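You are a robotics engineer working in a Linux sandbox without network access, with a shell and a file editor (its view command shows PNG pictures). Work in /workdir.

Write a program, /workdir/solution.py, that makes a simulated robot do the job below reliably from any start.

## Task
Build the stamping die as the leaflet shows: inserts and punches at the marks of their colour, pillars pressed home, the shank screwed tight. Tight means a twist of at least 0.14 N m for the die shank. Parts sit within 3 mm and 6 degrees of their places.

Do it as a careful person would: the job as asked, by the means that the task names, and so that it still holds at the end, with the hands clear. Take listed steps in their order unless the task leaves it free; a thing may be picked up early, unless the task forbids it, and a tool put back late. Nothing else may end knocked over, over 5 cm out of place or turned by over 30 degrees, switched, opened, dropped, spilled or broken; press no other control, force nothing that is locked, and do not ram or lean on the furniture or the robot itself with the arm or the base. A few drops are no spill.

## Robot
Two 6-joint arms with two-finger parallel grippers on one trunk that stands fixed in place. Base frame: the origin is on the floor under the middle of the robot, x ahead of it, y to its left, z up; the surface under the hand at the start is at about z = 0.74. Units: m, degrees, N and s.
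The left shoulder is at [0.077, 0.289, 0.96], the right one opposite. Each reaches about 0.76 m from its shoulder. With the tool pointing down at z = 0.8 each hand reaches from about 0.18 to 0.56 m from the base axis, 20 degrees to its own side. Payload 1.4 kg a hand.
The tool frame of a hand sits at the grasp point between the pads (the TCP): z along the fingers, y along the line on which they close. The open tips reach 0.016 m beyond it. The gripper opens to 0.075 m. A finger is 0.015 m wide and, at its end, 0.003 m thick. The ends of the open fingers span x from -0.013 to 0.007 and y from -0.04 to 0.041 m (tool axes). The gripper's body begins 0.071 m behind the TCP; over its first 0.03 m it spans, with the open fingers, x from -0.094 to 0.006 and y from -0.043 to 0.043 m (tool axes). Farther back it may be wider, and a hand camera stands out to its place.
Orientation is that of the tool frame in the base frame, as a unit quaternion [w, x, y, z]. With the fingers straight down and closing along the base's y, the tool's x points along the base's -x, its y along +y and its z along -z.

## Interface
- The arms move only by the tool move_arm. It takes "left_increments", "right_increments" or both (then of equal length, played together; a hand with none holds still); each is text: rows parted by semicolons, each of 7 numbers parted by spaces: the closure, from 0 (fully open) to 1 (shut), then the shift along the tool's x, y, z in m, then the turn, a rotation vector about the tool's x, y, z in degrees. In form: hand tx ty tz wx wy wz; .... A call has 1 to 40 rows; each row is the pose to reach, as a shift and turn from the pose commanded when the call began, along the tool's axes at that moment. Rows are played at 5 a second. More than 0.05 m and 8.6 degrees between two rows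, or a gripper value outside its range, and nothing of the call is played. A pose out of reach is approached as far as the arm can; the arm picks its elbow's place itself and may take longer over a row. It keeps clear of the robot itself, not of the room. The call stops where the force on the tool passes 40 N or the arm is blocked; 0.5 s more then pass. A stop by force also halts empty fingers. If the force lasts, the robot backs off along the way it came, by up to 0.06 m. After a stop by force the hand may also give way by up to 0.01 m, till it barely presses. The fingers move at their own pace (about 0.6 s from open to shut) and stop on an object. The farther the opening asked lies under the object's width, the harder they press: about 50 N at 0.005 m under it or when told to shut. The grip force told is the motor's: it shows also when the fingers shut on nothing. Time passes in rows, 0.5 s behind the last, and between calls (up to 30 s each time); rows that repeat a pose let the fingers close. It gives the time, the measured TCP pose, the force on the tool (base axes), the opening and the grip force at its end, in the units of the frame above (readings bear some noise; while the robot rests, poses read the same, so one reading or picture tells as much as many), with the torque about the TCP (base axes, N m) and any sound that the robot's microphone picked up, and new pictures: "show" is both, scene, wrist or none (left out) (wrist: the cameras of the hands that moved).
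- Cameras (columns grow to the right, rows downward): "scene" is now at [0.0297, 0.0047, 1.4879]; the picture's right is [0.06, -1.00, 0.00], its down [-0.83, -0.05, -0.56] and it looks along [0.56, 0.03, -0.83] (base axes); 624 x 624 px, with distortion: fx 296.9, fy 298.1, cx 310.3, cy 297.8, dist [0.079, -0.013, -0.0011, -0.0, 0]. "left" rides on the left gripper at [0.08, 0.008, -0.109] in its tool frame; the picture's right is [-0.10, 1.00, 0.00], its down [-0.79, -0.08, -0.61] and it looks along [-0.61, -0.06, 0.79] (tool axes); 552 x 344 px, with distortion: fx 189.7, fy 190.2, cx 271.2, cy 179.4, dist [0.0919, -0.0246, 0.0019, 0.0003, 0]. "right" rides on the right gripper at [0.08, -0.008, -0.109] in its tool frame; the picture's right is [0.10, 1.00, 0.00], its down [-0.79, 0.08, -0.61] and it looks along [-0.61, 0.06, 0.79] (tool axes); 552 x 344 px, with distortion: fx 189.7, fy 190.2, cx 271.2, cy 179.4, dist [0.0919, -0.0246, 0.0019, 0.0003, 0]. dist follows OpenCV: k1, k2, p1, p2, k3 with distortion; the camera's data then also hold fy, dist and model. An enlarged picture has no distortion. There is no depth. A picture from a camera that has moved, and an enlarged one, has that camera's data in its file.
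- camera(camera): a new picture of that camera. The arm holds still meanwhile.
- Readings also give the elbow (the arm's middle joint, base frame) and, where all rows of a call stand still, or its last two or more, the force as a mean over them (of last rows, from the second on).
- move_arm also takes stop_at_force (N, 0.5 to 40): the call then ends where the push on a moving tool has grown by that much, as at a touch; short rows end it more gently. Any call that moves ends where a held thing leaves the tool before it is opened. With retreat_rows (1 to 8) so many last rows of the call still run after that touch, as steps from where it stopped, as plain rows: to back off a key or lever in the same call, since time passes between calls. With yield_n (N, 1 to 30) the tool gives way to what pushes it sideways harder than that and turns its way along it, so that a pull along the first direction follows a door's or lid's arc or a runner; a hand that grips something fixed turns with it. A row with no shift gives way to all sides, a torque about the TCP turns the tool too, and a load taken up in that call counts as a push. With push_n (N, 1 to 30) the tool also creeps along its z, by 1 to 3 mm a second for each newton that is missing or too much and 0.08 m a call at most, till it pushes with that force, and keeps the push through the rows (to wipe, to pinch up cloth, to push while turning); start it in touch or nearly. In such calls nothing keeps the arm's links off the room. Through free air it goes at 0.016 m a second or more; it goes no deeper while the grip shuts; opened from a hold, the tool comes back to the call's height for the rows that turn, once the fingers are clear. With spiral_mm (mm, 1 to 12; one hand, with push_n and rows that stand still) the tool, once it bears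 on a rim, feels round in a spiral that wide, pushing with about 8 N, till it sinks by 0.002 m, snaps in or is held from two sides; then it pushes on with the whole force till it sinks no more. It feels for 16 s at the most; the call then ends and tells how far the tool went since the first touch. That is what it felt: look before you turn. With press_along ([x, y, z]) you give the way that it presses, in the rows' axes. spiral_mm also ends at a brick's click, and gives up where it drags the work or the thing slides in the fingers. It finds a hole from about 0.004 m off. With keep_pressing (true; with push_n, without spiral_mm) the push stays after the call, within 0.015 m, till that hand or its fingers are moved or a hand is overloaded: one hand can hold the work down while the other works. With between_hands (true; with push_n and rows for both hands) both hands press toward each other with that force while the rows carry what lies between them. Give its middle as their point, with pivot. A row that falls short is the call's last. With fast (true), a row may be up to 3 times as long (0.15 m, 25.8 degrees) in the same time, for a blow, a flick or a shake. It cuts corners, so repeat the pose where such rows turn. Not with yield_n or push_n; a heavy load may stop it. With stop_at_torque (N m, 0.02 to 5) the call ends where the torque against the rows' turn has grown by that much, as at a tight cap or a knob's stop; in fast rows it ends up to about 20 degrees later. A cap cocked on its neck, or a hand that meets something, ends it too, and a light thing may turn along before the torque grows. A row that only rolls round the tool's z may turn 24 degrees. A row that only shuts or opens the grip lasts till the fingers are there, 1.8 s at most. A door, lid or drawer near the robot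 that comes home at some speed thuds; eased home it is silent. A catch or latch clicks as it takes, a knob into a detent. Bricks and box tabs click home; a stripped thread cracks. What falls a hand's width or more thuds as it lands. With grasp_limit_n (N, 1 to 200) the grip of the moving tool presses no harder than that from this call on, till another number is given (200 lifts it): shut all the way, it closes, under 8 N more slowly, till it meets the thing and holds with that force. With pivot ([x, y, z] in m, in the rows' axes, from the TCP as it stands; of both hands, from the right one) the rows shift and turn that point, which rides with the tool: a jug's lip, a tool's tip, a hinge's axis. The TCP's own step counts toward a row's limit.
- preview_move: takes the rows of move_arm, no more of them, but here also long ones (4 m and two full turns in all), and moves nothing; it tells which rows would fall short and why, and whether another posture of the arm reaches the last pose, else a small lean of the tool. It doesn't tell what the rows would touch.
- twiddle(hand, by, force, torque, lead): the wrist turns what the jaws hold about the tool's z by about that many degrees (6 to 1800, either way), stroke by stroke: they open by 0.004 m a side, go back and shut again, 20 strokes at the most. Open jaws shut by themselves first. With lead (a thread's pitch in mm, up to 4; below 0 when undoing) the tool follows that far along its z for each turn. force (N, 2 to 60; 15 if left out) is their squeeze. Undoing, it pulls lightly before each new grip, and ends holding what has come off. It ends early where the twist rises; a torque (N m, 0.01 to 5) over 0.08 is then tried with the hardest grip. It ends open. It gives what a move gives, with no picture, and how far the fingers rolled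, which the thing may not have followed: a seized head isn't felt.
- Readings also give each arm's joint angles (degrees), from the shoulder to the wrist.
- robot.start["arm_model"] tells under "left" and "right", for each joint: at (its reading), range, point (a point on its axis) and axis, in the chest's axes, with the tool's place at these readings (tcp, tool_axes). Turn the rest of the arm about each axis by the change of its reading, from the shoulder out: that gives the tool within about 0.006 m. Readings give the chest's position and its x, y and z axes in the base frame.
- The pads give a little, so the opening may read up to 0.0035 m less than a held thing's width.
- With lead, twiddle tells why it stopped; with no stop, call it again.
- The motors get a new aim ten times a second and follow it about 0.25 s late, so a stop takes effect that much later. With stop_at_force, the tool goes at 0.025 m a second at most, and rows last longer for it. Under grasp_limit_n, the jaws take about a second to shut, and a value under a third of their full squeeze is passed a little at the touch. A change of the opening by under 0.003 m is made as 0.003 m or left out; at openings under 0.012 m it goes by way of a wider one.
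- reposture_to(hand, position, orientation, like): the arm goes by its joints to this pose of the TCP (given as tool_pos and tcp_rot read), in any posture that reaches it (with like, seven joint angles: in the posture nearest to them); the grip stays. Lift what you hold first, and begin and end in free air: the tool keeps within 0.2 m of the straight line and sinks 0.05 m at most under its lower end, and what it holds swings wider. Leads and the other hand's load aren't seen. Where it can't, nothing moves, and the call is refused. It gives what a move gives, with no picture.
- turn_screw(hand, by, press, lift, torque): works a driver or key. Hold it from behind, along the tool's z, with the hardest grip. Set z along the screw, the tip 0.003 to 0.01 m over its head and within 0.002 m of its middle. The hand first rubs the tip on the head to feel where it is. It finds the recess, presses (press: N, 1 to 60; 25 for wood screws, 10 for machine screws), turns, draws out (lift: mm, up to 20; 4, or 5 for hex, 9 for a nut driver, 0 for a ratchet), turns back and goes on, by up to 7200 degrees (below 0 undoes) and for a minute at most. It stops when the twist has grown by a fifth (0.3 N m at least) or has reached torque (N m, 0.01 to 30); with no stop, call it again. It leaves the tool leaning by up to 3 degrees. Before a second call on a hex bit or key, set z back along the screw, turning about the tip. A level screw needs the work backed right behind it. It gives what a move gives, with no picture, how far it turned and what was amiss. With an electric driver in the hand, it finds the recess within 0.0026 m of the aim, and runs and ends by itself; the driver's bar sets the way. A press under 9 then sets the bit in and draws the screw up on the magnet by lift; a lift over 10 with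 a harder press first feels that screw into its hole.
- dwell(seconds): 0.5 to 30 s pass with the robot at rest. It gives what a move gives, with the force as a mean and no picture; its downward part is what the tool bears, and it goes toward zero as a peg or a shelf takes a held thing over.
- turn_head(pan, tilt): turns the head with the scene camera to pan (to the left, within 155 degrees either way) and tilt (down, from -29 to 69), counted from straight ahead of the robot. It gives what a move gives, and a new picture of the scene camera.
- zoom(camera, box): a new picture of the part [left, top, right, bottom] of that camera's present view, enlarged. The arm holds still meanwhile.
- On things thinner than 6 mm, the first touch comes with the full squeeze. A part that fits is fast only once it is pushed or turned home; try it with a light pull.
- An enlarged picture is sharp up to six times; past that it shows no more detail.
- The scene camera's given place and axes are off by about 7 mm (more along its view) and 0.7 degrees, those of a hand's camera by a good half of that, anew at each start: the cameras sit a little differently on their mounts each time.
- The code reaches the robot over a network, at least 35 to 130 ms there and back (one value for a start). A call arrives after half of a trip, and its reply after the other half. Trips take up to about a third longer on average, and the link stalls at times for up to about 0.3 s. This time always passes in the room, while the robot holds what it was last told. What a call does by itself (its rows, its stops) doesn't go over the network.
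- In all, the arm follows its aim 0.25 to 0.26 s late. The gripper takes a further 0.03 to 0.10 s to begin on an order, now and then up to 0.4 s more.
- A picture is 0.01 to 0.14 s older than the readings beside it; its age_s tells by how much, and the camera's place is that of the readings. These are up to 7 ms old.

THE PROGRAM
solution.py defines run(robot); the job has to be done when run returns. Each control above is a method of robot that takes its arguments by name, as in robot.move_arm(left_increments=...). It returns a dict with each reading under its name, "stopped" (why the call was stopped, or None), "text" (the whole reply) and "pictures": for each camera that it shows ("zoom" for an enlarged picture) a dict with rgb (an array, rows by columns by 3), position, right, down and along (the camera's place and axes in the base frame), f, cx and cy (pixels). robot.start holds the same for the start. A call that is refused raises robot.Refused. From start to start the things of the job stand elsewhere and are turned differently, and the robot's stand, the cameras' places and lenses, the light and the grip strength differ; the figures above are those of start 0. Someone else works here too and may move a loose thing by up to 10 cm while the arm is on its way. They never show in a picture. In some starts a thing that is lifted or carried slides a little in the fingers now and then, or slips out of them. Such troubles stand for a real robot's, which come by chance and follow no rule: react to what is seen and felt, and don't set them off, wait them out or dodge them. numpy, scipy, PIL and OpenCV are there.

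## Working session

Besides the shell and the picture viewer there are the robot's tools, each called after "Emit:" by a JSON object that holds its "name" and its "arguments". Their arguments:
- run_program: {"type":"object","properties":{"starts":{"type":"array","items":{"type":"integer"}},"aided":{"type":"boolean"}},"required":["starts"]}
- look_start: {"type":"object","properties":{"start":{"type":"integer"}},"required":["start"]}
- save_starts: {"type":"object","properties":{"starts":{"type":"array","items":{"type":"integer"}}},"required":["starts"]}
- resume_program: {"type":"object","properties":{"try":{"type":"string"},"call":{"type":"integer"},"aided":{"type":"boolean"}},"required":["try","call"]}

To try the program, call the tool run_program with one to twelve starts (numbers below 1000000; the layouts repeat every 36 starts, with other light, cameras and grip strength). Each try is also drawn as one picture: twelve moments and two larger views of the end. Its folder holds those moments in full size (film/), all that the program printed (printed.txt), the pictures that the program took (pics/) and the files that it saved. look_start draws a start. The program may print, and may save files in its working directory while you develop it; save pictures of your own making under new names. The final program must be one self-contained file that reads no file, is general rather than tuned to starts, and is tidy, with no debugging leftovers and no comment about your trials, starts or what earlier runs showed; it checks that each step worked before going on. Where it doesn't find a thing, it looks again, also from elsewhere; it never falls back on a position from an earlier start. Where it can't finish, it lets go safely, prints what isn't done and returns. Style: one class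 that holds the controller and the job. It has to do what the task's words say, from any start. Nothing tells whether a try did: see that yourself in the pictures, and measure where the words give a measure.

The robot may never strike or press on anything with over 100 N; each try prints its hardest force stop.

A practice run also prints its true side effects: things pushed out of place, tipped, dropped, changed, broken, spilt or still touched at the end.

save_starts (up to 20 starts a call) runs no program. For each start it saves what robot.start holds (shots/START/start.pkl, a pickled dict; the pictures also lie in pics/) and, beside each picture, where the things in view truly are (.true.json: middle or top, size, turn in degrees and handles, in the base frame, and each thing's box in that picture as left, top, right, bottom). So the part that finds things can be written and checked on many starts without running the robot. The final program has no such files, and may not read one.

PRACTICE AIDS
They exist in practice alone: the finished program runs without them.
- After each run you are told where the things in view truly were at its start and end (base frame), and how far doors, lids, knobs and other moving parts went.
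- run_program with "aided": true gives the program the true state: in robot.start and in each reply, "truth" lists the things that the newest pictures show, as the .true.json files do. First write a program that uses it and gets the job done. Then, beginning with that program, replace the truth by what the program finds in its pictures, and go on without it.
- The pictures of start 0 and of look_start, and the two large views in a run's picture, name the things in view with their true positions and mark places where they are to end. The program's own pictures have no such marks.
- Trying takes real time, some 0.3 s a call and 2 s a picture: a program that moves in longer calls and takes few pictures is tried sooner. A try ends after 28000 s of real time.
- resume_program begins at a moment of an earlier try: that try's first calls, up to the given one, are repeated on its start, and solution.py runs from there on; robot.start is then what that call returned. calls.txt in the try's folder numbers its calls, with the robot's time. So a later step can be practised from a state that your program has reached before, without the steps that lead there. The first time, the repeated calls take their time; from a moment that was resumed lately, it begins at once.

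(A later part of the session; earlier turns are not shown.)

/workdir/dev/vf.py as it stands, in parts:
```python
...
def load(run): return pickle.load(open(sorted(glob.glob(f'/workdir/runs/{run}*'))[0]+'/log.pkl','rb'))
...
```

Emit:
{"name": "run_program", "arguments": {"starts": [78,79,80,81,82,83], "aided": true}}

```text
start 78: the program ran to its end; ended at 1573 s after 614 calls; force stops 0; side effects: none; picture: runs/050_start78/film.png
truly, at the start (base frame, m): die shoe middle [0.323, 0.212, 0.752], turned 124.0 degrees; strip guide middle [0.663, 0.499, 0.754], turned -124.0 degrees; die spring middle [0.225, 0.073, 0.756], turned 98.0 degrees; bronze bush middle [0.344, -0.06, 0.751], turned 9.0 degrees; strip guide middle [0.525, 0.143, 0.754], turned -78.0 degrees; die spring middle [0.3, -0.275, 0.756], turned -36.0 degrees; bronze bush middle [0.453, -0.352, 0.751], turned 92.0 degrees; pilot insert middle [0.304, -0.172, 0.752], turned 87.0 degrees; pilot punch middle [0.49, -0.182, 0.778], turned -90.0 degrees; slot insert middle [0.469, 0.117, 0.752], turned 146.0 degrees; slot punch middle [0.49, -0.099, 0.779], turned -90.0 degrees; form insert middle [0.366, -0.11, 0.752], turned -13.0 degrees; form punch middle [0.49, -0.224, 0.778], turned -90.0 degrees; parting insert middle [0.399, -0.013, 0.752], turned -139.0 degrees; parting punch middle [0.49, -0.14, 0.778], turned -90.0 degrees; stripper plate middle [0.249, 0.487, 0.745], turned -86.0 degrees
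truly, at the end (base frame, m): die shoe middle [0.299, 0.041, 0.752], turned 124.0 degrees; strip guide middle [0.281, 0.029, 0.762], turned 124.0 degrees; die spring middle [0.244, -0.065, 0.756], turned 75.0 degrees; bronze bush middle [0.399, -0.12, 0.751], turned 51.0 degrees; strip guide middle [0.318, 0.053, 0.762], turned -56.0 degrees; die spring middle [0.3, -0.275, 0.756], turned -36.0 degrees; bronze bush middle [0.453, -0.352, 0.751], turned 92.0 degrees; pilot insert middle [0.321, 0.009, 0.76], turned 124.0 degrees; pilot punch middle [0.49, -0.182, 0.778], turned -90.0 degrees; slot insert middle [0.307, 0.031, 0.76], turned 124.0 degrees; slot punch middle [0.491, -0.099, 0.778], turned -90.0 degrees; form insert middle [0.292, 0.053, 0.76], turned 124.0 degrees; form punch middle [0.49, -0.224, 0.778], turned -90.0 degrees; parting insert middle [0.278, 0.074, 0.76], turned 124.0 degrees; parting punch middle [0.49, -0.14, 0.778], turned -90.0 degrees; stripper plate middle [0.249, 0.487, 0.745], turned -86.0 degrees
drops {'blue punch': 'on', 'grey punch': 'on', 'bush': 'edge', 'red insert': 'edge', 'pillar': 'any', 'red punch': 'any'}
Not done: pillar, stripper, spring, spring, bush, bush, holder, red punch, yellow punch, blue punch, grey punch, top plate, shank, tightening the shank
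[614 t1573 f1598] real 1212 cpu 515

start 79: the program ran to its end; ended at 1839 s after 960 calls; force stops 0; side effects: none; picture: runs/050_start79/film.png
truly, at the start (base frame, m): die shoe middle [0.318, 0.215, 0.752], turned -49.0 degrees; strip guide middle [0.498, 0.561, 0.754], turned -124.0 degrees; die spring middle [0.332, -0.081, 0.756], turned -116.0 degrees; bronze bush middle [0.465, 0.237, 0.751], turned 89.0 degrees; strip guide middle [0.519, 0.263, 0.754], turned 86.0 degrees; die spring middle [0.263, 0.039, 0.756], turned 179.0 degrees; bronze bush middle [0.246, -0.067, 0.751], turned -58.0 degrees; pilot insert middle [0.331, -0.137, 0.752], turned -13.0 degrees; pilot punch middle [0.49, -0.132, 0.778], turned -90.0 degrees; slot insert middle [0.43, 0.019, 0.752], turned 83.0 degrees; slot punch middle [0.49, -0.049, 0.779], turned -90.0 degrees; form insert middle [0.435, -0.205, 0.752], turned -34.0 degrees; form punch middle [0.49, -0.174, 0.778], turned -90.0 degrees; parting insert middle [0.348, 0.012, 0.752], turned 116.0 degrees; parting punch middle [0.49, -0.09, 0.778], turned -90.0 degrees; stripper plate middle [0.312, 0.493, 0.745], turned -82.0 degrees
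truly, at the end (base frame, m): die shoe middle [0.302, 0.037, 0.752], turned -50.0 degrees; strip guide middle [0.32, 0.051, 0.762], turned 130.0 degrees; die spring middle [0.345, -0.014, 0.802], turned -68.0 degrees; bronze bush middle [0.345, -0.013, 0.829], turned 39.0 degrees; strip guide middle [0.286, 0.023, 0.762], turned -50.0 degrees; die spring middle [0.26, 0.088, 0.802], turned -155.0 degrees; bronze bush middle [0.26, 0.088, 0.829], turned -40.0 degrees; pilot insert middle [0.278, 0.067, 0.76], turned 130.0 degrees; pilot punch middle [0.277, 0.067, 0.81], turned -50.0 degrees; slot insert middle [0.294, 0.047, 0.76], turned 130.0 degrees; slot punch middle [0.294, 0.047, 0.81], turned 130.0 degrees; form insert middle [0.311, 0.027, 0.76], turned 131.0 degrees; form punch middle [0.311, 0.027, 0.81], turned -51.0 degrees; parting insert middle [0.328, 0.008, 0.76], turned 131.0 degrees; parting punch middle [0.328, 0.007, 0.81], turned -52.0 degrees; stripper plate middle [0.303, 0.037, 0.781], turned 130.0 degrees
drops {'yellow punch': 'on', 'shank': 'on', 'bush': 'edge', 'red punch': 'edge', 'blue punch': 'any', 'stripper': 'any'}
The die is built.
[960 t1839 f645] real 1161 cpu 118

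start 80: the program ran to its end; ended at 776 s after 327 calls; force stops 0; side effects: none; picture: runs/050_start80/film.png
truly, at the start (base frame, m): die shoe middle [0.306, 0.149, 0.752], turned 173.0 degrees; strip guide middle [0.553, 0.46, 0.754], turned -128.0 degrees; die spring middle [0.402, 0.261, 0.756], turned 61.0 degrees; bronze bush middle [0.261, -0.143, 0.751], turned 108.0 degrees; strip guide middle [0.461, 0.632, 0.754], turned 159.0 degrees; die spring middle [0.247, -0.2, 0.756], turned 57.0 degrees; bronze bush middle [0.583, -0.153, 0.751], turned -98.0 degrees; pilot insert middle [0.365, -0.107, 0.752], turned -25.0 degrees; pilot punch middle [0.49, -0.132, 0.778], turned -90.0 degrees; slot insert middle [0.372, 0.05, 0.752], turned -55.0 degrees; slot punch middle [0.49, -0.049, 0.779], turned -90.0 degrees; form insert middle [0.398, -0.028, 0.752], turned 82.0 degrees; form punch middle [0.49, -0.174, 0.778], turned -90.0 degrees; parting insert middle [0.223, -0.021, 0.752], turned 68.0 degrees; parting punch middle [0.49, -0.09, 0.778], turned -90.0 degrees; stripper plate middle [0.265, 0.58, 0.745], turned -97.0 degrees
truly, at the end (base frame, m): die shoe middle [0.296, 0.042, 0.752], turned 173.0 degrees; strip guide middle [0.553, 0.46, 0.754], turned -128.0 degrees; die spring middle [0.402, 0.261, 0.756], turned 61.0 degrees; bronze bush middle [0.261, -0.143, 0.751], turned 108.0 degrees; strip guide middle [0.461, 0.632, 0.754], turned 159.0 degrees; die spring middle [0.247, -0.2, 0.756], turned 57.0 degrees; bronze bush middle [0.583, -0.153, 0.751], turned -98.0 degrees; pilot insert middle [0.335, 0.037, 0.76], turned -6.0 degrees; pilot punch middle [0.49, -0.132, 0.778], turned -90.0 degrees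; slot insert middle [0.309, 0.04, 0.76], turned -7.0 degrees; slot punch middle [0.49, -0.049, 0.779], turned -90.0 degrees; form insert middle [0.412, 0.117, 0.752], turned 150.0 degrees; form punch middle [0.49, -0.174, 0.778], turned -90.0 degrees; parting insert middle [0.231, -0.038, 0.752], turned 53.0 degrees; parting punch middle [0.49, -0.09, 0.778], turned -90.0 degrees; stripper plate middle [0.265, 0.58, 0.745], turned -97.0 degrees
drops {'grey punch': 'on', 'red insert': 'on', 'guide': 'edge', 'top plate': 'edge', 'grey insert': 'any', 'bush': 'any'}
Not done: blue insert, grey insert, guide, guide, pillar, pillar, stripper, spring, spring, bush, bush, holder, red punch, yellow punch, blue punch, grey punch, top plate, shank, tightening the shank
[327 t776 f764] real 440 cpu 100

start 81: the program ran to its end; ended at 1558 s after 472 calls; force stops 0; side effects: none; picture: runs/050_start81/film.png
truly, at the start (base frame, m): die shoe middle [0.467, 0.092, 0.752], turned -25.0 degrees; strip guide middle [0.528, 0.246, 0.754], turned 155.0 degrees; die spring middle [0.558, -0.068, 0.756], turned -116.0 degrees; bronze bush middle [0.655, -0.161, 0.751], turned -22.0 degrees; strip guide middle [0.221, 0.194, 0.754], turned 121.0 degrees; die spring middle [0.28, -0.109, 0.756], turned -15.0 degrees; bronze bush middle [0.386, -0.076, 0.751], turned 126.0 degrees; pilot insert middle [0.41, -0.244, 0.752], turned 45.0 degrees; pilot punch middle [0.49, -0.232, 0.778], turned -90.0 degrees; slot insert middle [0.323, 0.031, 0.752], turned 160.0 degrees; slot punch middle [0.49, -0.149, 0.779], turned -90.0 degrees; form insert middle [0.233, -0.151, 0.752], turned -117.0 degrees; form punch middle [0.49, -0.274, 0.778], turned -90.0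 degrees; parting insert middle [0.402, -0.186, 0.752], turned 120.0 degrees; parting punch middle [0.49, -0.19, 0.778], turned -90.0 degrees; stripper plate middle [0.235, 0.359, 0.745], turned -83.0 degrees
truly, at the end (base frame, m): die shoe middle [0.327, 0.019, 0.752], turned -25.0 degrees; strip guide middle [0.528, 0.246, 0.754], turned 155.0 degrees; die spring middle [0.558, -0.068, 0.756], turned -116.0 degrees; bronze bush middle [0.655, -0.161, 0.751], turned -22.0 degrees; strip guide middle [0.221, 0.194, 0.754], turned 121.0 degrees; die spring middle [0.28, -0.109, 0.756], turned -15.0 degrees; bronze bush middle [0.421, -0.12, 0.751], turned 160.0 degrees; pilot insert middle [0.292, 0.035, 0.76], turned -25.0 degrees; pilot punch middle [0.49, -0.232, 0.778], turned -90.0 degrees; slot insert middle [0.315, 0.025, 0.76], turned -25.0 degrees; slot punch middle [0.489, -0.147, 0.778], turned -90.0 degrees; form insert middle [0.339, 0.013, 0.76], turned 155.0 degrees; form punch middle [0.49, -0.274, 0.778], turned -90.0 degrees; parting insert middle [0.37, -0.018, 0.776], turned 151.0 degrees; parting punch middle [0.49, -0.19, 0.778], turned -90.0 degrees; stripper plate middle [0.235, 0.359, 0.745], turned -83.0 degrees
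drops {'blue punch': 'on', 'top plate': 'on', 'pillar': 'edge', 'yellow insert': 'edge', 'grey insert': 'any', 'spring': 'any'}
Not done: grey insert, guide, guide, pillar, pillar, stripper, spring, spring, bush, bush, holder, red punch, yellow punch, blue punch, grey punch, top plate, shank, tightening the shank
[472 t1558 f2354] real 1595 cpu 939

start 82: the program ran to its end; ended at 5255 s after 3021 calls; force stops 0; side effects: none; picture: runs/050_start82/film.png
truly, at the start (base frame, m): die shoe middle [0.333, 0.19, 0.752], turned 90.0 degrees; strip guide middle [0.579, 0.373, 0.754], turned -100.0 degrees; die spring middle [0.558, 0.143, 0.756], turned -74.0 degrees; bronze bush middle [0.333, 0.033, 0.751], turned 74.0 degrees; strip guide middle [0.518, 0.266, 0.754], turned -40.0 degrees; die spring middle [0.601, 0.024, 0.756], turned -65.0 degrees; bronze bush middle [0.568, 0.074, 0.751], turned -73.0 degrees; pilot insert middle [0.316, -0.072, 0.752], turned 85.0 degrees; pilot punch middle [0.49, -0.132, 0.778], turned -90.0 degrees; slot insert middle [0.422, 0.124, 0.752], turned 11.0 degrees; slot punch middle [0.49, -0.049, 0.779], turned -90.0 degrees; form insert middle [0.38, -0.116, 0.752], turned -131.0 degrees; form punch middle [0.49, -0.174, 0.778], turned -90.0 degrees; parting insert middle [0.404, -0.004, 0.752], turned -31.0 degrees; parting punch middle [0.49, -0.09, 0.778], turned -90.0 degrees; stripper plate middle [0.33, 0.489, 0.745], turned 96.0 degrees
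truly, at the end (base frame, m): die shoe middle [0.297, 0.069, 0.752], turned 90.0 degrees; strip guide middle [0.275, 0.068, 0.762], turned -90.0 degrees; die spring middle [0.297, 0.003, 0.802], turned -114.0 degrees; bronze bush middle [0.298, 0.002, 0.829], turned 104.0 degrees; strip guide middle [0.319, 0.069, 0.762], turned -90.0 degrees; pilot insert middle [0.297, 0.03, 0.76], turned 90.0 degrees; pilot punch middle [0.297, 0.029, 0.81], turned -91.0 degrees; slot insert middle [0.203, 0.014, 0.75], turned 79.0 degrees; slot punch middle [0.298, 0.055, 0.81], turned -90.0 degrees; form insert middle [0.298, 0.082, 0.76], turned -90.0 degrees; form punch middle [0.298, 0.081, 0.81], turned -91.0 degrees; parting insert middle [0.298, 0.108, 0.76], turned -90.0 degrees; parting punch middle [0.298, 0.107, 0.81], turned -91.0 degrees; stripper plate middle [0.297, 0.068, 0.781], turned -90.0 degrees; punch plate middle [0.298, 0.068, 0.827], turned 90.0 degrees; top plate middle [0.297, 0.068, 0.851], turned 90.0 degrees
drops {'red insert': 'on', 'top plate': 'on', 'pillar': 'edge', 'blue insert': 'edge', 'yellow insert': 'any', 'holder': 'any'}
Not done: tightening the shank
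[3021 t5255 f968] real 6437 cpu 222

start 83: the program ran to its end; ended at 1977 s after 971 calls; force stops 0; side effects: none; picture: runs/050_start83/film.png
truly, at the start (base frame, m): die shoe middle [0.512, 0.193, 0.752], turned -76.0 degrees; strip guide middle [0.519, 0.515, 0.754], turned 11.0 degrees; die spring middle [0.379, 0.111, 0.756], turned 42.0 degrees; bronze bush middle [0.634, -0.387, 0.751], turned 127.0 degrees; strip guide middle [0.532, 0.328, 0.754], turned -10.0 degrees; die spring middle [0.271, -0.156, 0.756], turned -149.0 degrees; bronze bush middle [0.291, 0.035, 0.751], turned 130.0 degrees; pilot insert middle [0.218, -0.158, 0.752], turned -56.0 degrees; pilot punch middle [0.49, -0.232, 0.778], turned -90.0 degrees; slot insert middle [0.395, -0.037, 0.752], turned 1.0 degrees; slot punch middle [0.49, -0.149, 0.779], turned -90.0 degrees; form insert middle [0.407, -0.274, 0.752], turned 69.0 degrees; form punch middle [0.49, -0.274, 0.778], turned -90.0 degrees; parting insert middle [0.395, -0.179, 0.752], turned 130.0 degrees; parting punch middle [0.49, -0.19, 0.778], turned -90.0 degrees; stripper plate middle [0.217, 0.371, 0.745], turned -95.0 degrees
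truly, at the end (base frame, m): die shoe middle [0.358, 0.104, 0.752], turned -87.0 degrees; strip guide middle [0.38, 0.104, 0.762], turned -87.0 degrees; die spring middle [0.355, 0.169, 0.802], turned 55.0 degrees; bronze bush middle [0.361, 0.038, 0.829], turned 175.0 degrees; strip guide middle [0.336, 0.102, 0.762], turned -87.0 degrees; die spring middle [0.36, 0.038, 0.802], turned -149.0 degrees; bronze bush middle [0.354, 0.17, 0.829], turned -102.0 degrees; pilot insert middle [0.356, 0.143, 0.76], turned 92.0 degrees; pilot punch middle [0.355, 0.143, 0.81], turned -87.0 degrees; slot insert middle [0.357, 0.116, 0.76], turned 93.0 degrees; slot punch middle [0.356, 0.116, 0.81], turned -87.0 degrees; form insert middle [0.359, 0.09, 0.76], turned -87.0 degrees; form punch middle [0.358, 0.09, 0.81], turned -87.0 degrees; parting insert middle [0.36, 0.065, 0.76], turned -87.0 degrees; parting punch middle [0.359, 0.065, 0.81], turned -87.0 degrees; stripper plate middle [0.358, 0.104, 0.781], turned 93.0 degrees
drops {'grey punch': 'on', 'red insert': 'on', 'bush': 'edge', 'blue insert': 'edge', 'pillar': 'any', 'grey insert': 'any'}
Not done: shank, tightening the shank
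[971 t1968 f1145] real 1278 cpu 312
```

```bash
cd /workdir; dev/sm 050_start78 190 34; dev/sm 050_start80 190 30
```

```text
== 050_start78 Not done: pillar, stripper, spring, spring, bush, bush, holder, red punch, yellow punch, blue punch, grey punch, top plate, shank, tightening the shan
[69] DROP bush edge [ 401. -119. 789.] die [-322. 124. 49.]
[69] !! travel injected drop
[287] DROP pillar any [407. 5. 799.] die [-95. -64. 59.]
[287] !! travel injected drop
[295] review ['pillar'] [] [-1.5 1.8 3.5 0.1 0.4 -0.2] s0.67 16
[303] PROP propped pillar [460. -75. 819.] tilt 48 1.22 [0.32, 0.36, 0.45] [0.9 0.9 0.9]
[303] PROP propped pillar [474. -76. 800.] tilt 47 1.2 [0.38, 0.56, 0.46] [0.6 0.6 0.7]
[303] hunt pillar propped [ 497. -119. 768.] 63 true []
[305] !! find_closely the pillar is not where it was
[311] review ['pillar'] [] [0.6 1.2 3.5 0.1 0.4 0. ] s0.67 16
[319] PROP propped pillar [ 465. -160. 809.] tilt 32 1.29 [0.41, 0.42, 0.43] [0.8 0.8 0.8]
[319] PROP loose lying pillar [ 478. -198. 747.] tilt 0 1.28 [0.66, 0.67, 0.66] [0.7 0.7 0.5]
[319] hunt pillar propped [ 486. -125. 744.] 59 true []
[321] !! find_closely the pillar is not where it was
[327] review ['pillar'] [] [ 0.5 1.2 3.5 0.1 0.4 -0. ] s0.67 16
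[335] PROP propped pillar [ 466. -117. 826.] tilt 29 1.4 [0.53, 0.64, 0.48] [0.8 0.8 0.8]
[335] PROP propped pillar [ 486. -136. 819.] tilt 24 1.32 [0.52, 0.32, 0.56] [0.7 0.7 0.7]
[335] hunt pillar propped [497. -97. 759.] 48 true []
[337] !! find_closely the pillar is not where it was
[343] review ['pillar'] [] [0.5 1.1 3.5 0.1 0.4 0. ] s0.67 16
[351] PROP propped pillar [ 480. -189. 807.] tilt 26 1.28 [0.44, 0.5, 0.56] [0.6 0.6 0.5]
[351] PROP loose lying pillar [ 475. -113. 747.] tilt 0 1.28 [0.47, 0.6, 0.83] [0.7 0.7 0.5]
[351] hunt pillar propped [ 513. -183. 738.] 63 true []
[359] !! grasp the fingers missed the pillar
[367] review ['pillar'] [] [ 0.6 1.2 3.4 0.1 0.4 -0. ] s0.67 16
[375] PROP propped pillar [ 469. -177. 825.] tilt 20 1.36 [0.6, 0.41, 0.42] [0.8 0.8 0.8]
[375] PROP propped pillar [ 485. -185. 825.] tilt 21 1.35 [0.48, 0.46, 0.53] [0.7 0.8 0.7]
[375] hunt pillar propped [ 491. -190. 753.] 57 true []
[377] !! find_closely the pillar is not where it was
[383] review ['pillar'] [] [ 0.5 1.2 3.4 0.1 0.4 -0. ] s0.67 16
[391] PROP loose lying pillar [ 473. -207. 747.] tilt 0 1.49 [0.85, 0.88, 0.83] [0.7 0.7 0.7]
[391] PROP propped pillar [ 482. -194. 818.] tilt 25 1.41 [0.62, 0.53, 0.54] [0.8 0.8 0.7]
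[391] hunt lying pillar loose [ 473. -187. 740.] 68 true []
[412] plan_pickup lying pillar twist_for None
== 050_start80 Not done: blue insert, grey insert, guide, guide, pillar, pillar, stripper, spring, spring, bush, bush, holder, red punch, yellow punch, blue punch, g
[87] DROP grey insert any [235. -38. 759.] die [ 56. 195. 19.]
[87] !! travel injected drop
[123] DROP red insert on [356. 2. 790.] die [-59. 35. 50.]
[123] !! travel injected drop
[131] review ['red insert'] [('upturned grey insert', ([240., -39.]))] [ 0.3 0.1 1. -0.1 0.1 0. ] s0.85 45
[140] PROP propped red insert [356. -6. 782.] tilt 7 1.58 [0.74, 0.72, 0.83] [1. 1. 1.]
[140] PROP propped red insert [357. -7. 782.] tilt 11 1.45 [0.69, 0.64, 0.74] [1. 1. 1.]
[140] hunt red insert propped [354. -6. 766.] 117 true [(([351., -7., 776.]), 0, 140)]
[155] put_away right
[208] TEXT move_arm stopped in row 5 (right hand): the held thing left the tool; the commanded pose is now the measured one
[220] !! find_closely the blue insert is not where it was
[243] !! find_closely the blue insert is not where it was
[252] !! find_closely the blue insert is not where it was
[261] !! find_closely the blue insert is not where it was
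[270] !! find_closely the blue insert is not where it was
[279] !! find_closely the blue insert is not where it was
[288] !! find_closely the blue insert is not where it was
[297] !! find_closely the blue insert is not where it was
[306] !! find_closely the blue insert is not where it was
[315] !! find_closely the blue insert is not where it was
[324] !! find_closely the blue insert is not where it was
```

```bash
cd /workdir; dev/sm 050_start81 170 30; dev/sm 050_start82 170 40; dev/sm 050_start83 170 200 | tail -28
```

```text
== 050_start81 Not done: grey insert, guide, guide, pillar, pillar, stripper, spring, spring, bush, bush, holder, red punch, yellow punch, blue punch, grey punch, to
[63] !! grasp the fingers missed the yellow insert
[138] DROP yellow insert edge [326. -54. 792.] die [ 27. -66. 52.]
[138] !! travel injected drop
[165] TEXT move_arm stopped in row 4 (left hand): the held thing left the tool; the commanded pose is now the measured one
[204] DROP grey insert any [374. -20. 791.] die [ 56. -14. 51.]
[204] !! travel injected drop
[212] review ['grey insert'] [] [-0.6 2.2 -1.1 -0.2 -0.2 -0.2] s0.72 41
[220] PROP propped grey insert [ 474. -128. 731.] tilt 62 1.22 [0.89, 0.82, 0.0] [0.8 0.8 0.1]
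[220] PROP propped grey insert on its side [477. -62. 772.] tilt 54 1.2 [0.63, 0.59, 0.57] [0.8 0.8 0.8]
[220] hunt grey insert propped [ 460. -127. 723.] 75 true [(([370., -18., 776.]), 0, 220)]
[220] plan_pickup grey insert twist_for None
[220] !! shove the grey insert cannot be reached
[226] review ['grey insert'] [] [ 0.4 0.2 -1.1 -0.2 -0.1 -0. ] s0.72 41
[234] PROP propped grey insert on its face [ 478. -105. 763.] tilt 27 1.13 [0.45, 0.56, 0.4] [0.7 0.7 0.7]
[234] PROP propped grey insert on its side [ 487. -141. 774.] tilt 41 1.13 [0.62, 0.54, 0.49] [0.5 0.5 0.4]
[242] PROP propped grey insert on its side [476. -62. 773.] tilt 57 1.15 [0.63, 0.53, 0.47] [0.8 0.8 0.8]
[242] PROP propped grey insert on its side [369. -22. 773.] tilt 2 1.15 [0.61, 0.57, 0.62] [0.8 0.8 0.8]
[242] hunt grey insert loose None 155 true [(([370., -18., 776.]), 0, 242)]
[248] plan_pickup grey insert on its side twist_for None
[248] !! shove the grey insert cannot be reached
[254] review ['grey insert on its side'] [] [ 0.4 0.2 -1.1 -0.2 -0.1 0. ] s0.72 41
[271] PROP propped grey insert on its side [366. -29. 774.] tilt 7 1.17 [0.59, 0.62, 0.49] [0.9 0.9 0.9]
[271] PROP propped grey insert [481. -51. 744.] tilt 42 1.11 [0.58, 0.74, 0.59] [0.6 0.5 0.4]
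[271] hunt grey insert on its side loose None 123 true [(([370., -18., 776.]), 0, 271)]
[279] plan_pickup upturned grey insert twist_for None
[279] !! shove the grey insert cannot be reached
[286] review ['upturned grey insert'] [] [ 0.4 0.2 -1.1 -0.2 -0.2 0. ] s0.72 41
[301] PROP propped grey insert on its side [315. -6. 769.] tilt 23 1.2 [0.64, 0.42, 0.6] [0.7 0.7 0.7]
[301] PROP propped grey insert on its side [330. -13. 763.] tilt 2 1.2 [0.66, 0.59, 0.56] [0.6 0.7 0.7]
[301] hunt grey insert on its side propped [318. -10. 757.] 123 true [(([370., -18., 776.]), 0, 301)]
== 050_start82 Not done: tightening the shank [3021 t5255 f968] real 6437 cpu 222 
[88] DROP red insert on [293. 21. 792.] die [-44. -2. 52.]
[88] !! travel injected drop
[97] review ['red insert'] [] [-0.4 0.5 1.3 0.4 -0.1 -0.3] s0.90 21
[106] PROP propped red insert on its side [266. 37. 772.] tilt 41 1.55 [0.74, 0.75, 0.81] [0.9 0.9 0.9]
[106] PROP propped red insert on its side [266. 37. 772.] tilt 42 1.53 [0.68, 0.73, 0.82] [0.9 0.9 0.9]
[106] hunt red insert on its side propped [277. 37. 764.] 93 true [(([278., 41., 775.]), 135, 106)]
[123] put_away right
[192] DROP yellow insert any [296. 55. 793.] die [-10. -5. 53.]
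[192] !! travel injected drop
[201] review ['yellow insert'] [] [-0.2 0.5 0.9 0.3 -0.1 0.3] s0.81 20
[210] PROP propped yellow insert on its face [322. 41. 770.] tilt 22 1.27 [0.48, 0.67, 0.63] [0.7 0.7 0.7]
[210] PROP loose upturned yellow insert [154. 126. 748.] tilt 0 1.26 [0.32, 0.0, 0.45] [1. 0. 0.6]
[210] hunt yellow insert on its face propped [323. 43. 760.] 93 true [(([270., 57., 776.]), 180, 210)]
[210] plan_pickup yellow insert on its face twist_for None
[213] !! find_closely the yellow insert is not where it was
[220] review ['yellow insert on its face'] [] [-0.1 0.4 1. 0.3 -0.1 0. ] s0.82 20
[229] PROP propped yellow insert [329. 55. 760.] tilt 73 1.08 [0.54, 0.89, 0.87] [0.5 0.5 0.4]
[229] PROP propped yellow insert [330. 54. 759.] tilt 70 1.03 [0.54, 0.87, 0.69] [0.5 0.5 0.4]
[233] hunt yellow insert fitted [292. 53. 748.] 93 true [(([270., 57., 776.]), 180, 233)]
[247] DROP blue insert edge [367. -95. 792.] die [-160. -78. 52.]
[247] !! travel injected drop
[416] enter guide left None
[497] enter guide left None
[578] enter guide left None
[579] !! mount the guide does not go in
[586] put_away left
[639] DROP pillar edge [460. 15. 799.] die [ -49. -170. 59.]
[639] !! travel injected drop
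[668] !! find_closely the pillar is not where it was
[690] !! find_closely the pillar is not where it was
[705] TEXT move_arm stopped in row 7 (left hand): the held thing left the tool; the commanded pose is now the measured one
[717] !! find_closely the pillar is not where it was
[730] TEXT move_arm stopped in row 4 (left hand): the held thing left the tool; the commanded pose is now the measured one
[928] TEXT move_arm heard: thud
[929] DROP holder any [455. 273. 907.] die [ 213. -161. 167.]
[929] !! travel injected drop
[1071] DROP top plate on [307. 80. 879.] die [ 16. -17. 139.]
[1071] !! travel injected drop
[484] !! find_closely the pillar is not where it was
[500] !! travel there is no free way to a pose
[506] put_away right
[565] plan_pickup stripper twist_for None
[582] shove stripper [227. 430.]
[680] DROP bush edge [284. 50. 826.] die [ 47. -68. 86.]
[680] !! travel injected drop
[840] DROP grey punch on [375. 37. 872.] die [ 67. 23. 132.]
[840] !! travel injected drop
[850] !! find_closely the grey punch is not where it was
[859] !! find_closely the grey punch is not where it was
[865] review ['grey punch on its face'] [] [-0.4 1.6 -3.6 0.7 -0.1 -0. ] s0.71 18
[873] PROP propped grey punch [376. 42. 882.] tilt 2 1.64 [0.92, 0.93, 0.88] [0.8 1. 1. ]
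[873] PROP propped grey punch [376. 42. 882.] tilt 3 1.62 [0.94, 0.94, 0.77] [0.8 1. 1. ]
[873] hunt grey punch propped [375. 40. 832.] 83 true [(([383., 42., 865.]), 0, 873)]
[888] put_away left
[935] !! take there is no way to take the shank
[941] !! take there is no way to take the shank
[944] !! take there is no way to take the shank
[947] !! take there is no way to take the shank
[950] !! take there is no way to take the shank
[953] !! take there is no way to take the shank
[956] !! take there is no way to take the shank
[959] !! take there is no way to take the shank
[962] !! take there is no way to take the shank
[965] !! take there is no way to take the shank
[968] !! take there is no way to take the shank
[971] !! take there is no way to take the shank
```

```bash
cd /workdir; cat dev/tg; dev/tg 050_start80 205 252 200; echo; dev/tg 050_start83 40 110 200 | head -40
```

```text
#!/bin/bash
# tg RUN a b [width] : condensed trace for calls a..b ; ALL=1 keeps moves
f=$(ls -d /workdir/runs/$1* | head -1)/trace.txt
P="glide|travel |lean|TEXT|see_die|free_hands| take | enter .*\[-?0\. +-?0\. +-?0\.\]"; [ -n "$ALL" ] && P="stops so far: [0-9]+$"
awk -F'[][ ]' -v a=${2:-0} -v b=${3:-99999} '$2>=a && $2<=b' $f | awk -v p="$P" '/!!/ || $0 !~ p' 2>/dev/null | sed -E 's/np.float64\(([0-9.]+)\)/\1/g; s/array//g; s/ +/ /g' | cut -c1-${4:-150}
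[206 t485 f433] grasp blue insert w 24.2
[208 t487 f433] !! play stopped in row 5 (right hand): the held thing left the tool; the commanded pose is now the measured one
[208 t487 f433] TROUBLE stopped in row 5 (right hand): the held thing left the tool; the commanded pose is now the measured one.
[209 t488 f433] regain right False
[217 t502 f457] review [] [('upturned blue insert', ([441., -77.])), ('upturned grey insert', ([241., -39.]))] [ 1. -0.2 1. -0. 0.1 0. ] s0.79 24
[220 t516 f472] !! find_closely the blue insert is not where it was
[220 t516 f472] TROUBLE the blue insert is not where it was.
[226 t529 f484] review [] [('blue insert on its side', ([435., -79.])), ('upturned grey insert', ([241., -39.]))] [ 0.5 0.1 1.3 -0.1 0. 0. ] s0.79 12
[230 t544 f500] find_closely blue insert on its side [436.7 -82.1 741.2] [0.67, 0.39, 0.34, 0.41, 0.5, 0.57, 0.58, 0.58, 0.66, 0.69, 0.65, 0.66, 0.47, 0.47, 0.52, 0.53]
[234 t551 f500] grasp blue insert on its side w 20.5
[235 t552 f500] landing blue insert on its side [424. 120. 740.] [-29. 43. 97. 41. -19. -87.]
[243 t570 f513] !! find_closely the blue insert is not where it was
[243 t570 f513] TROUBLE the blue insert is not where it was.
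[249 t581 f525] review [] [('upturned blue insert', ([416., 120.])), ('upturned grey insert', ([241., -39.]))] [ 0.4 0.1 1.1 -0.1 0. -0. ] s0.79 12
[252 t592 f542] !! find_closely the blue insert is not where it was
[252 t592 f542] TROUBLE the blue insert is not where it was.

[42 t130 f182] find_closely spring [367.1 112.7 740.6] [0.9, 0.91]
[47 t135 f182] grasp spring w 24.6
[48 t136 f182] landing spring [244. -60. 740.] [-63. 50. 79. 47. 1. -1.]
[55 t149 f184] find_closely bush [282. 39.1 738.2] [0.82, 0.82]
[59 t154 f184] grasp bush w 19.7
[60 t155 f184] landing bush [224. 0. 740.] [-60. 39. 101. 36. 1. -13.]
[72 t187 f188] find_closely yellow insert [386.3 -37.4 740.3] [0.8, 0.8, 0.8, 0.81]
[76 t192 f188] grasp yellow insert w 20.3
[77 t193 f188] landing yellow insert [ 404. -120. 740.] [ 32. 44. 93. 43. -1. -56.]
[87 t219 f191] find_closely shoe [501.8 192.4 739.7] [0.77, 0.77, 0.77]
[91 t224 f191] grasp shoe w 33.1
[102 t249 f204] review [] [] [ 1.7 2.6 -1.5 -0.7 -0.2 0.1] s0.89 13
[102 t249 f204] == STEP bring_shoe True fail 0
[105 t259 f209] find_closely red insert [ 208.1 -159.1 738.9] [0.79, 0.79, 0.79, 0.79, 0.79]
[109 t265 f209] grasp red insert w 24.4
```

```bash
cd /workdir; dev/tg 050_start82 1071 1400 200 | head -40; dev/tg 050_start78 391 614 170 | grep -v PROP | head -40
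```

```text
[1071 t2089 f909] DROP top plate on [307. 80. 879.] die [ 16. -17. 139.]
[1071 t2089 f909] !! travel injected drop
[1071 t2089 f909] TROUBLE injected drop.
[1079 t2103 f914] review [] [] [ 0.5 0.8 0.4 0.5 -0.4 0.3] s0.72 5
[1082 t2114 f918] find_closely top plate [395.1 114.7 741. ] [0.82, 0.82, 0.82, 0.82]
[1086 t2121 f918] grasp top plate w 55.8
[1089 t2126 f921] see_grip [ 1.8 -0.4 0. 0. 0.5 -0.4] s0.81 [ 1.3 -0.4 -5.8 0.1 0.5 -0.4] s0.80 [-0.1 -0.2 -9.4 0.1 -0.7 -0.1] s0.58
[1095 t2136 f922] press top plate True '' 4.0 [-0.8 1.5 0.2]
[1100 t2141 f924] seated top plate True [-0.4 -0.1 -0.7 -0.1 0. -0. ] s0.83
[1100 t2141 f924] == STEP fit_part 18 True fail 1
[1105 t2161 f925] find_closely shank [ 475.5 -226. 762.7] [0.79]
[1108 t2166 f925] grasp shank w 27.1
[1111 t2174 f930] see_grip [-0.5 0.6 0.6 0.1 1.3 0. ] s0.60 [-1.7 0.7 -4.3 0.1 0.8 0. ] s0.58 [-3.2 0.7 -8.3 0.2 1.2 0. ] s0.48 [-4.8 0.7 -3.1 0.1 -0.4 0. ] s0.28 [-0.1 0.3 -0.6 -0. 0.1 0. ] s0.28
[1119 t2183 f931] press shank True '' 4.0 [-2.9 0.7 -0.8]
[1124 t2188 f933] seated shank True [-0.2 0.4 1.1 -0. -0.3 -0. ] s0.77
[1124 t2188 f933] == STEP fit_part 19 True fail 0
[1131 t2213 f935] seated shank True [-0.1 0.2 1.5 -0.1 0.1 -0. ] s0.74
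[1149 t2236 f935] turn_shank 114 [ 0. -0.02 -0.03 0.05 0. 0. 0.01 0.04 -0.01 0.02 0.01 -0.01 0.03]
[1167 t2264 f935] turn_shank 114 [-0.01 0.03 0.05 0.02 0.02 0. -0.02 0. -0.01 0.04 0.01 -0.03 0.01 -0.01]
[1185 t2291 f935] turn_shank 114 [ 0.01 -0.01 -0.03 0.01 0.01 -0.04 0.07 0. 0.02 0.02 -0.02 0.02 0.03 -0.02]
[1203 t2320 f935] turn_shank 114 [ 0.03 -0.02 -0.01 0.04 0. -0.03 0.03 -0.04 0.01 -0.01 0. 0. 0.05 0.02]
[1221 t2348 f935] turn_shank 114 [ 0.05 0.02 0.01 -0.04 -0.04 -0. 0.01 -0.03 0.03 -0.03 0.01 -0.05 0.04 -0.02]
[1239 t2376 f935] turn_shank 114 [ 0.04 -0.02 0.01 -0.02 0.06 0.02 0.02 0.03 -0.01 -0.01 -0.01 0. -0.01 0.02]
[1257 t2404 f935] turn_shank 114 [-0.01 0.02 0.01 0.01 -0.03 -0.02 -0.03 -0.04 0.04 0.06 -0.02 0.04 0.03 0. ]
[1275 t2432 f935] turn_shank 114 [ 0.03 0. -0.01 -0.02 0.01 -0.03 -0.03 0.02 0.01 -0.01 -0.04 0. 0.01 0.04]
[1277 t2441 f935] TROUBLE the shank does not come tight.
[1283 t2453 f936] review [] [] [ 0.7 1.2 1.6 0.3 -0.2 -0.2] s0.74 1
[1287 t2465 f938] seated shank True [ 0.5 0.2 0.8 -0.1 0.2 -0. ] s0.82
[1305 t2488 f938] turn_shank 114 [ 0. -0.01 -0.02 0. -0.01 -0.02 -0.03 -0.01 0.01 -0.03 0.01 0. 0.05]
[1323 t2516 f938] turn_shank 114 [ 0. 0.05 0.04 -0. 0.01 -0.01 0.04 -0.04 0.01 -0.03 0.01 -0.05 0.03 -0.03]
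[1341 t2544 f938] turn_shank 114 [ 0.03 -0.03 0.06 0.02 0.02 -0.02 -0.04 -0.02 -0.03 -0.01 -0.02 0.04 0.05 0.02]
[1359 t2572 f938] turn_shank 114 [ 0.05 0.02 0.04 -0.02 0.01 -0.01 0.03 -0.03 0.01 0.01 -0.01 0. 0.01 0.02]
[1377 t2600 f938] turn_shank 114 [ 0.01 0.02 -0.01 0.02 0.01 -0.02 0. 0.02 -0.02 -0.01 0.02 0.03 0.02 0.01]
[1395 t2628 f938] turn_shank 114 [ 0.02 0.01 0. -0.01 0.01 0.04 -0.01 0.02 0. 0. 0. -0.04 0. -0.04]
[391 t879 f751] hunt lying pillar loose [ 473. -187. 740.] 68 true []
[393 t896 f752] find_closely pillar [492.8 -49.7 745.9] [0.92]
[396 t901 f752] grasp pillar w 12.9
[399 t908 f757] see_grip [-0.1 -1.3 0.4 0.4 -0. -0.2] s0.77 [-2.9 -1.2 -4.3 0.4 0.3 -0.2] s0.76 [-3.5 -1.4 -1.3 0.1 -1.9 -0.1] s0.56 [ 2.8 -0.1 1.1 0.1 0.6 -0. ] s0.42 [ 
[407 t918 f758] press pillar True 'snap' 18.0 [-1.2 -2.5 -3.1]
[412 t924 f760] seated pillar True [ 0. 0. 0.3 -0.1 0.1 0. ] s0.82
[412 t924 f760] == STEP fit_part 6 True fail 6
[412 t924 f760] plan_pickup lying pillar twist_for None
[412 t924 f760] !! shove the pillar cannot be reached
[412 t924 f760] TROUBLE the pillar cannot be reached.
[418 t966 f776] review ['lying pillar'] [] [ 3.6 2.3 3.8 0. -0. 0.6] s0.68 16
[426 t987 f833] hunt pillar propped [ 509. -126. 739.] 57 true []
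[432 t1020 f834] !! find_closely the pillar is not where it was
[432 t1020 f834] TROUBLE the pillar is not where it was.
[438 t1032 f850] review ['pillar'] [] [ 0.7 1.3 4.1 -0. -0. 0. ] s0.68 16
[446 t1054 f908] hunt lying pillar loose [ 472. -136. 740.] 58 true []
[446 t1054 f908] plan_pickup lying pillar twist_for None
[446 t1054 f908] !! shove the pillar cannot be reached
[446 t1054 f908] TROUBLE the pillar cannot be reached.
[451 t1092 f924] review ['lying pillar'] [] [ 0.6 1.4 4. 0. -0. -0. ] s0.67 16
[459 t1114 f972] hunt pillar propped [ 508. -129. 758.] 48 true []
[461 t1134 f973] !! find_closely the pillar is not where it was
[461 t1134 f973] TROUBLE the pillar is not where it was.
[467 t1145 f989] review ['pillar'] [] [ 0.7 1.3 4.1 0. -0. 0. ] s0.68 16
[475 t1167 f1046] hunt pillar propped [ 504. -172. 752.] 57 true []
[477 t1186 f1047] find_closely pillar [ 495.2 -173.8 747. ] [0.36]
[480 t1190 f1047] !! grasp the fingers missed the pillar
[480 t1190 f1047] TROUBLE the fingers missed the pillar.
[488 t1202 f1063] review ['pillar'] [] [ 0.6 1.4 4.1 0. 0. -0. ] s0.67 16
[496 t1223 f1125] hunt pillar propped [ 482. -240. 716.] 62 true []
[499 t1245 f1126] !! find_closely the pillar is not where it was
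[499 t1245 f1126] TROUBLE the pillar is not where it was.
[505 t1254 f1142] review ['pillar'] [] [ 0.7 1.3 4.1 -0. -0. 0. ] s0.67 16
[513 t1275 f1190] hunt pillar propped [ 486. -181. 778.] 48 true []
[515 t1289 f1191] !! find_closely the pillar is not where it was
[515 t1289 f1191] TROUBLE the pillar is not where it was.
[521 t1300 f1207] review ['pillar'] [] [ 0.6 1.4 4. 0. -0. -0. ] s0.68 16
[529 t1321 f1269] hunt pillar propped [498. -83. 766.] 62 true []
[531 t1339 f1270] find_closely pillar [496.8 -86.8 762.8] [0.36]
[534 t1343 f1270] !! grasp the fingers missed the pillar
```

```bash
cd /workdir; python3 dev/vf.py 050_start82 l 880 936 | cut -c1-120 | tail -60 | awk 'NR%3==0'; ls runs/050_start82 | head; ls runs/050_start82/pics | wc -l
```

```text
882 call 988 right see_die shoe 15 0.66 [-0.45 -1.29 -0.86 -0.11  0.66 -0.26]
885 call 996 right see_grip yellow punch 1 0.92 [ 0.18  0.59 -0.42  0.03  0.63 -0.05]
888 call 996 right see_die shoe 16 0.69 [ 1.91  1.25  0.92  0.09 -0.02  0.14]
891 call 1011 right find_closely blue punch 1 0.82 [ 2.15  0.18 -0.61 -0.25  0.21  0.35]
894 call 1018 right see_grip blue punch 1 0.7 [-6.78  0.46 -4.74 -0.12 -0.21  0.09]
897 call 1034 right seated blue punch 1 0.82 [ 0.31 -0.15  0.48  0.11  0.22  0.03]
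900 call 1042 right see_grip grey punch 1 0.9 [-3.52  0.68 -3.86 -0.09  0.61  0.09]
903 call 1055 right see_die shoe 18 0.68 [-0.13 -0.13 -0.38  0.02 -0.11 -0.05]
906 call 1060 left match top plate 1 0.77 [-3.24 -0.78  1.07  0.02 -0.28 -1.09]
909 call 1079 scene review shoe 19 0.72 [ 0.49  0.77  0.41  0.47 -0.36  0.25]
912 call 1079 scene match top plate 1 0.82 [-0.9   1.48  0.1   0.16 -0.22  0.32]
915 call 1082 left match top plate 1 0.82 [ 2.88 -0.38  1.02 -0.04 -0.03  0.26]
918 call 1089 left see_grip top plate 1 0.81 [ 1.85 -0.43  0.04  0.04  0.54 -0.43]
921 call 1089 left see_die shoe 19 0.66 [ 0.69 -0.27  0.63  0.4  -0.23 -0.2 ]
924 call 1105 right find_closely shank 1 0.79 [-0.38  0.31 -0.33 -0.12 -0.45  0.01]
927 call 1111 right see_grip shank 1 0.48 [-3.19  0.72 -8.26  0.17  1.19  0.01]
930 call 1111 right see_die shoe 20 0.77 [-3.31  0.35  1.14 -0.27  0.25  0.15]
933 call 1131 left see_die shoe 20 0.76 [ 0.95 -0.38  0.23 -0.23  0.18 -0.1 ]
calls.txt
film
film.png
log.pkl
pics
printed.txt
solution.py
state_1009.pkl
state_1034.pkl
state_1055.pkl
430
```

```bash
cd /workdir; python3 dev/vf.py 050_start82 906r 915r 930r 935r; python3 - <<'E'
import pickle
L=pickle.load(open('/workdir/runs/050_start82/log.pkl','rb'))['log']
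E
```

```text
(no output)
```

View /workdir/out/m.png

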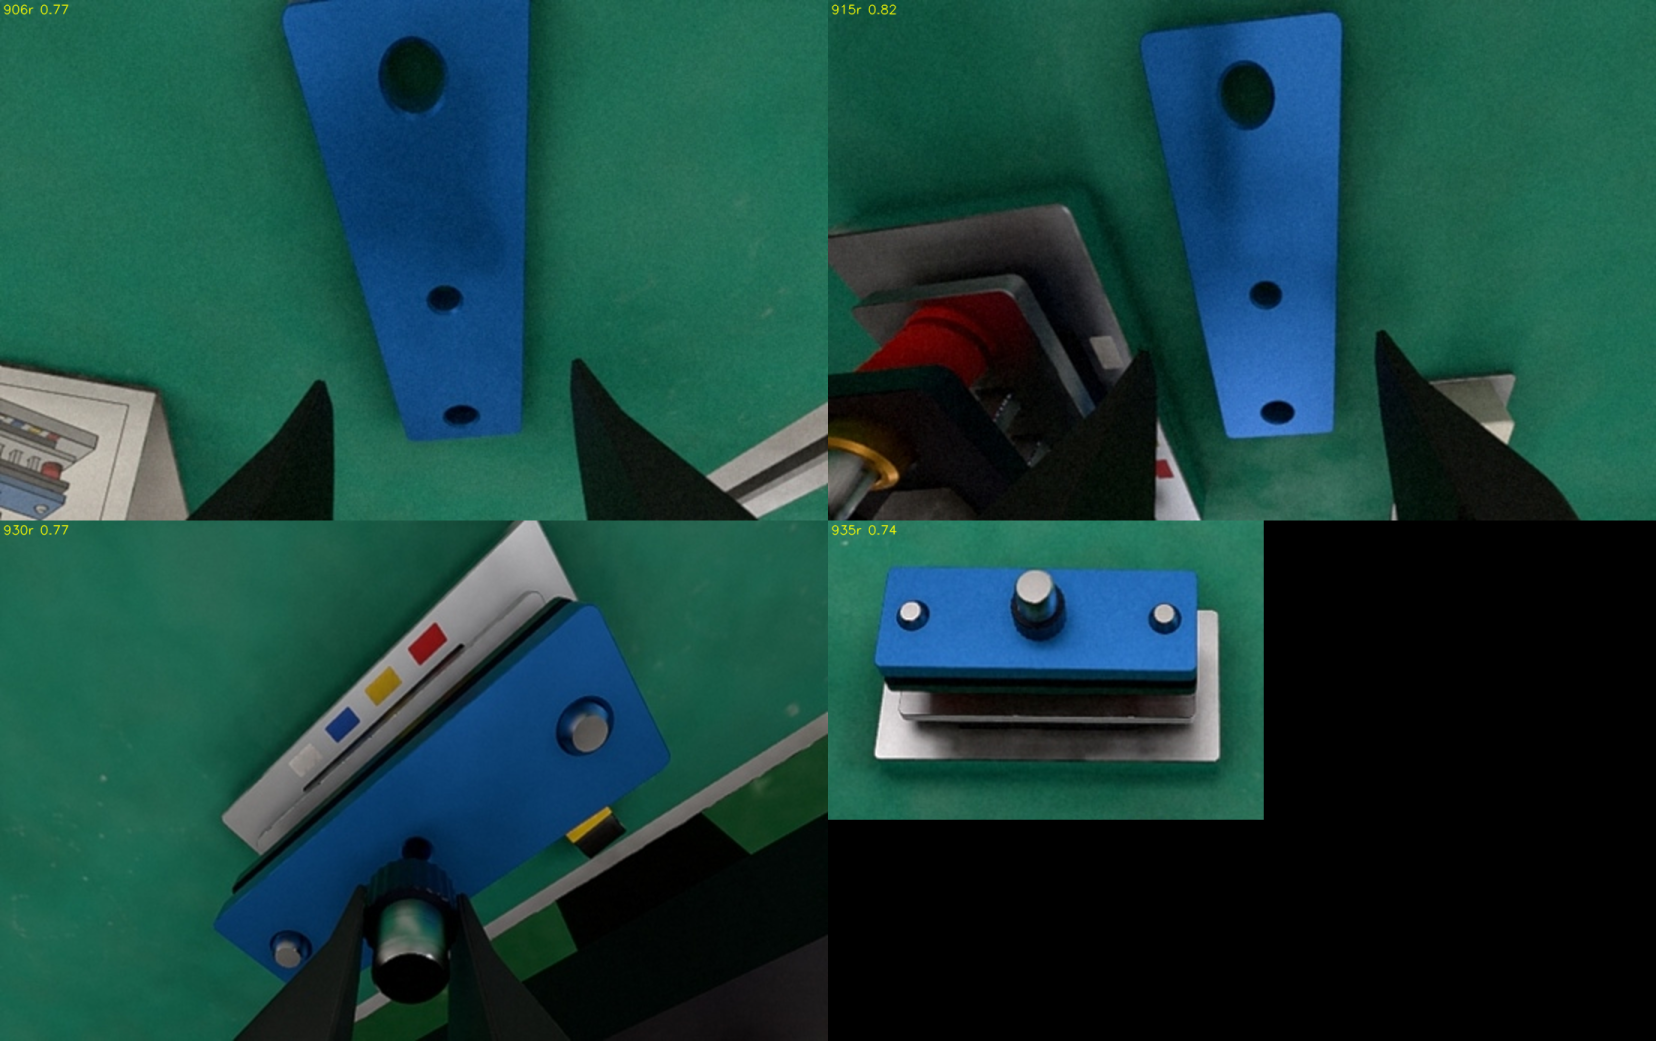

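```bash
cd /workdir; python3 dev/vf.py 050_start80 l 513 543 | cut -c1-100;  ALL=1 dev/tg 050_start83 87 102 200
```

```text
513 call 249 scene review shoe 3 0.79 [ 0.37  0.09  1.1  -0.06  0.03 -0.01]
514 call 249 scene match stripper 1 0.8 [-0.74  0.18  0.93 -0.16  0.15  0.  ]
515 call 249 scene match top plate 1 0.8 [ 0.06 -0.06 -0.1  -0.03  0.01 -0.05]
516 call 249 scene match holder 1 0.74 [ 0.37  0.35 -0.67 -0.15 -0.09 -0.02]
517 call 249 scene match guide 1 0.73 [-0.26 -1.21  1.22  0.41 -0.17 -0.02]
518 call 249 scene match guide 1 0.8 [-0.1  -0.02  0.07 -0.34 -0.17  0.  ]
519 call 249 scene match spring 1 0.96 [-0.01 -0.02  0.04 -0.01 -0.21  0.08]
520 call 249 scene match spring 1 0.96 [ 0.2   0.26 -0.48 -0.02 -0.19 -0.06]
521 call 249 scene match bush 1 0.78 [ 0.36 -0.07 -0.36 -0.14  0.06 -0.1 ]
522 call 249 scene match bush 1 0.75 [ 0.48 -0.39 -1.59 -0.15  0.22 -0.08]
523 call 249 scene match upturned red insert 1 0.54 [-0.85 -0.63  0.34  0.08 -0.03 -2.38]
524 call 249 scene match upturned red insert 1 0.52 [-0.03  0.1   0.26 -0.05 -0.06 -0.19]
525 call 252 left match upturned red insert 1 0.63 [-2.12  0.75  0.49 -0.03  0.03  3.63]
526 call 252 left match blue insert 1 0.64 [ 0.87 -1.7   0.84 -0.1   0.09  0.71]
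527 call 252 left match blue insert 1 0.64 [ 2.2  -2.23  0.81 -0.11  0.09  1.58]
528 call 252 left match blue insert 1 0.62 [-4.03  1.91  0.68  0.07 -0.14 -0.88]
529 call 252 left match blue insert 1 0.24 [-0.16  1.59 -0.22  0.04  0.    4.7 ]
530 call 252 left match blue insert on its face 1 0.71 [-0.28 -1.57  1.54  0.01 -0.09  6.78]
531 call 252 left match blue insert on its face 1 0.57 [-0.06  2.09  0.7  -0.05 -0.21 -0.54]
532 call 252 left match blue insert on its face 1 0.74 [-0.72 -4.17  2.75 -0.12 -0.25  2.97]
533 call 252 left match blue insert on its face 1 0.71 [-1.89 -3.68  1.28  0.07 -0.07  1.24]
534 call 252 left match blue insert on its side 1 0.74 [-1.19  1.69 -0.26 -0.08 -0.29  3.42]
535 call 252 left match blue insert on its side 1 0.73 [-0.41  2.23 -0.27 -0.1  -0.32  6.52]
536 call 252 left match blue insert on its side 1 0.59 [ 0.04  1.76 -0.79  0.01 -0.23 -0.51]
537 call 252 left match blue insert on its side 1 0.73 [-1.34  0.1  -0.28 -0.05 -0.26  1.71]
538 call 252 left match upturned red insert 1 0.49 [ 0.2   9.73 -0.62 -0.    0.03 -0.37]
539 call 252 left match upturned red insert 1 0.47 [ 0.09  9.48 -0.63  0.04  0.07  1.04]
540 call 252 left match upturned red insert 1 0.48 [-0.11 -9.63 -0.58 -0.02 -0.04 -0.34]
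541 call 252 left match upturned red insert 1 0.47 [-0.98  9.44 -0.59  0.03  0.06  0.08]
542 call 258 scene review shoe 3 0.79 [ 0.38  0.1   1.1  -0.03  0.02  0.  ]
[87 t219 f191] find_closely shoe [501.8 192.4 739.7] [0.77, 0.77, 0.77]
[89 t221 f191] glide [-1.2 0.5 -0.6] 44.1
[90 t223 f191] glide [ 0.7 0.3 -0.2] 28.5
[91 t224 f191] grasp shoe w 33.1
[92 t225 f191] lean [-3.43 -3.64 6. ] [500.9 190. 769.5] [2.4, 4.0, -3.0]
[94 t234 f191] glide [3.4 2.1 0.2] C 28.6
[95 t235 f191] lean [0. 0. 0.] [334.9 12.8 767.6] [0.9, 1.4, 1.8]
[97 t238 f191] glide [ 1.6 0.8 -0.4] 67.2
[99 t249 f191] travel [-1.7 0.1 0.2] 
[102 t249 f204] review [] [] [ 1.7 2.6 -1.5 -0.7 -0.2 0.1] s0.89 13
[102 t249 f204] == STEP bring_shoe True fail 0
```

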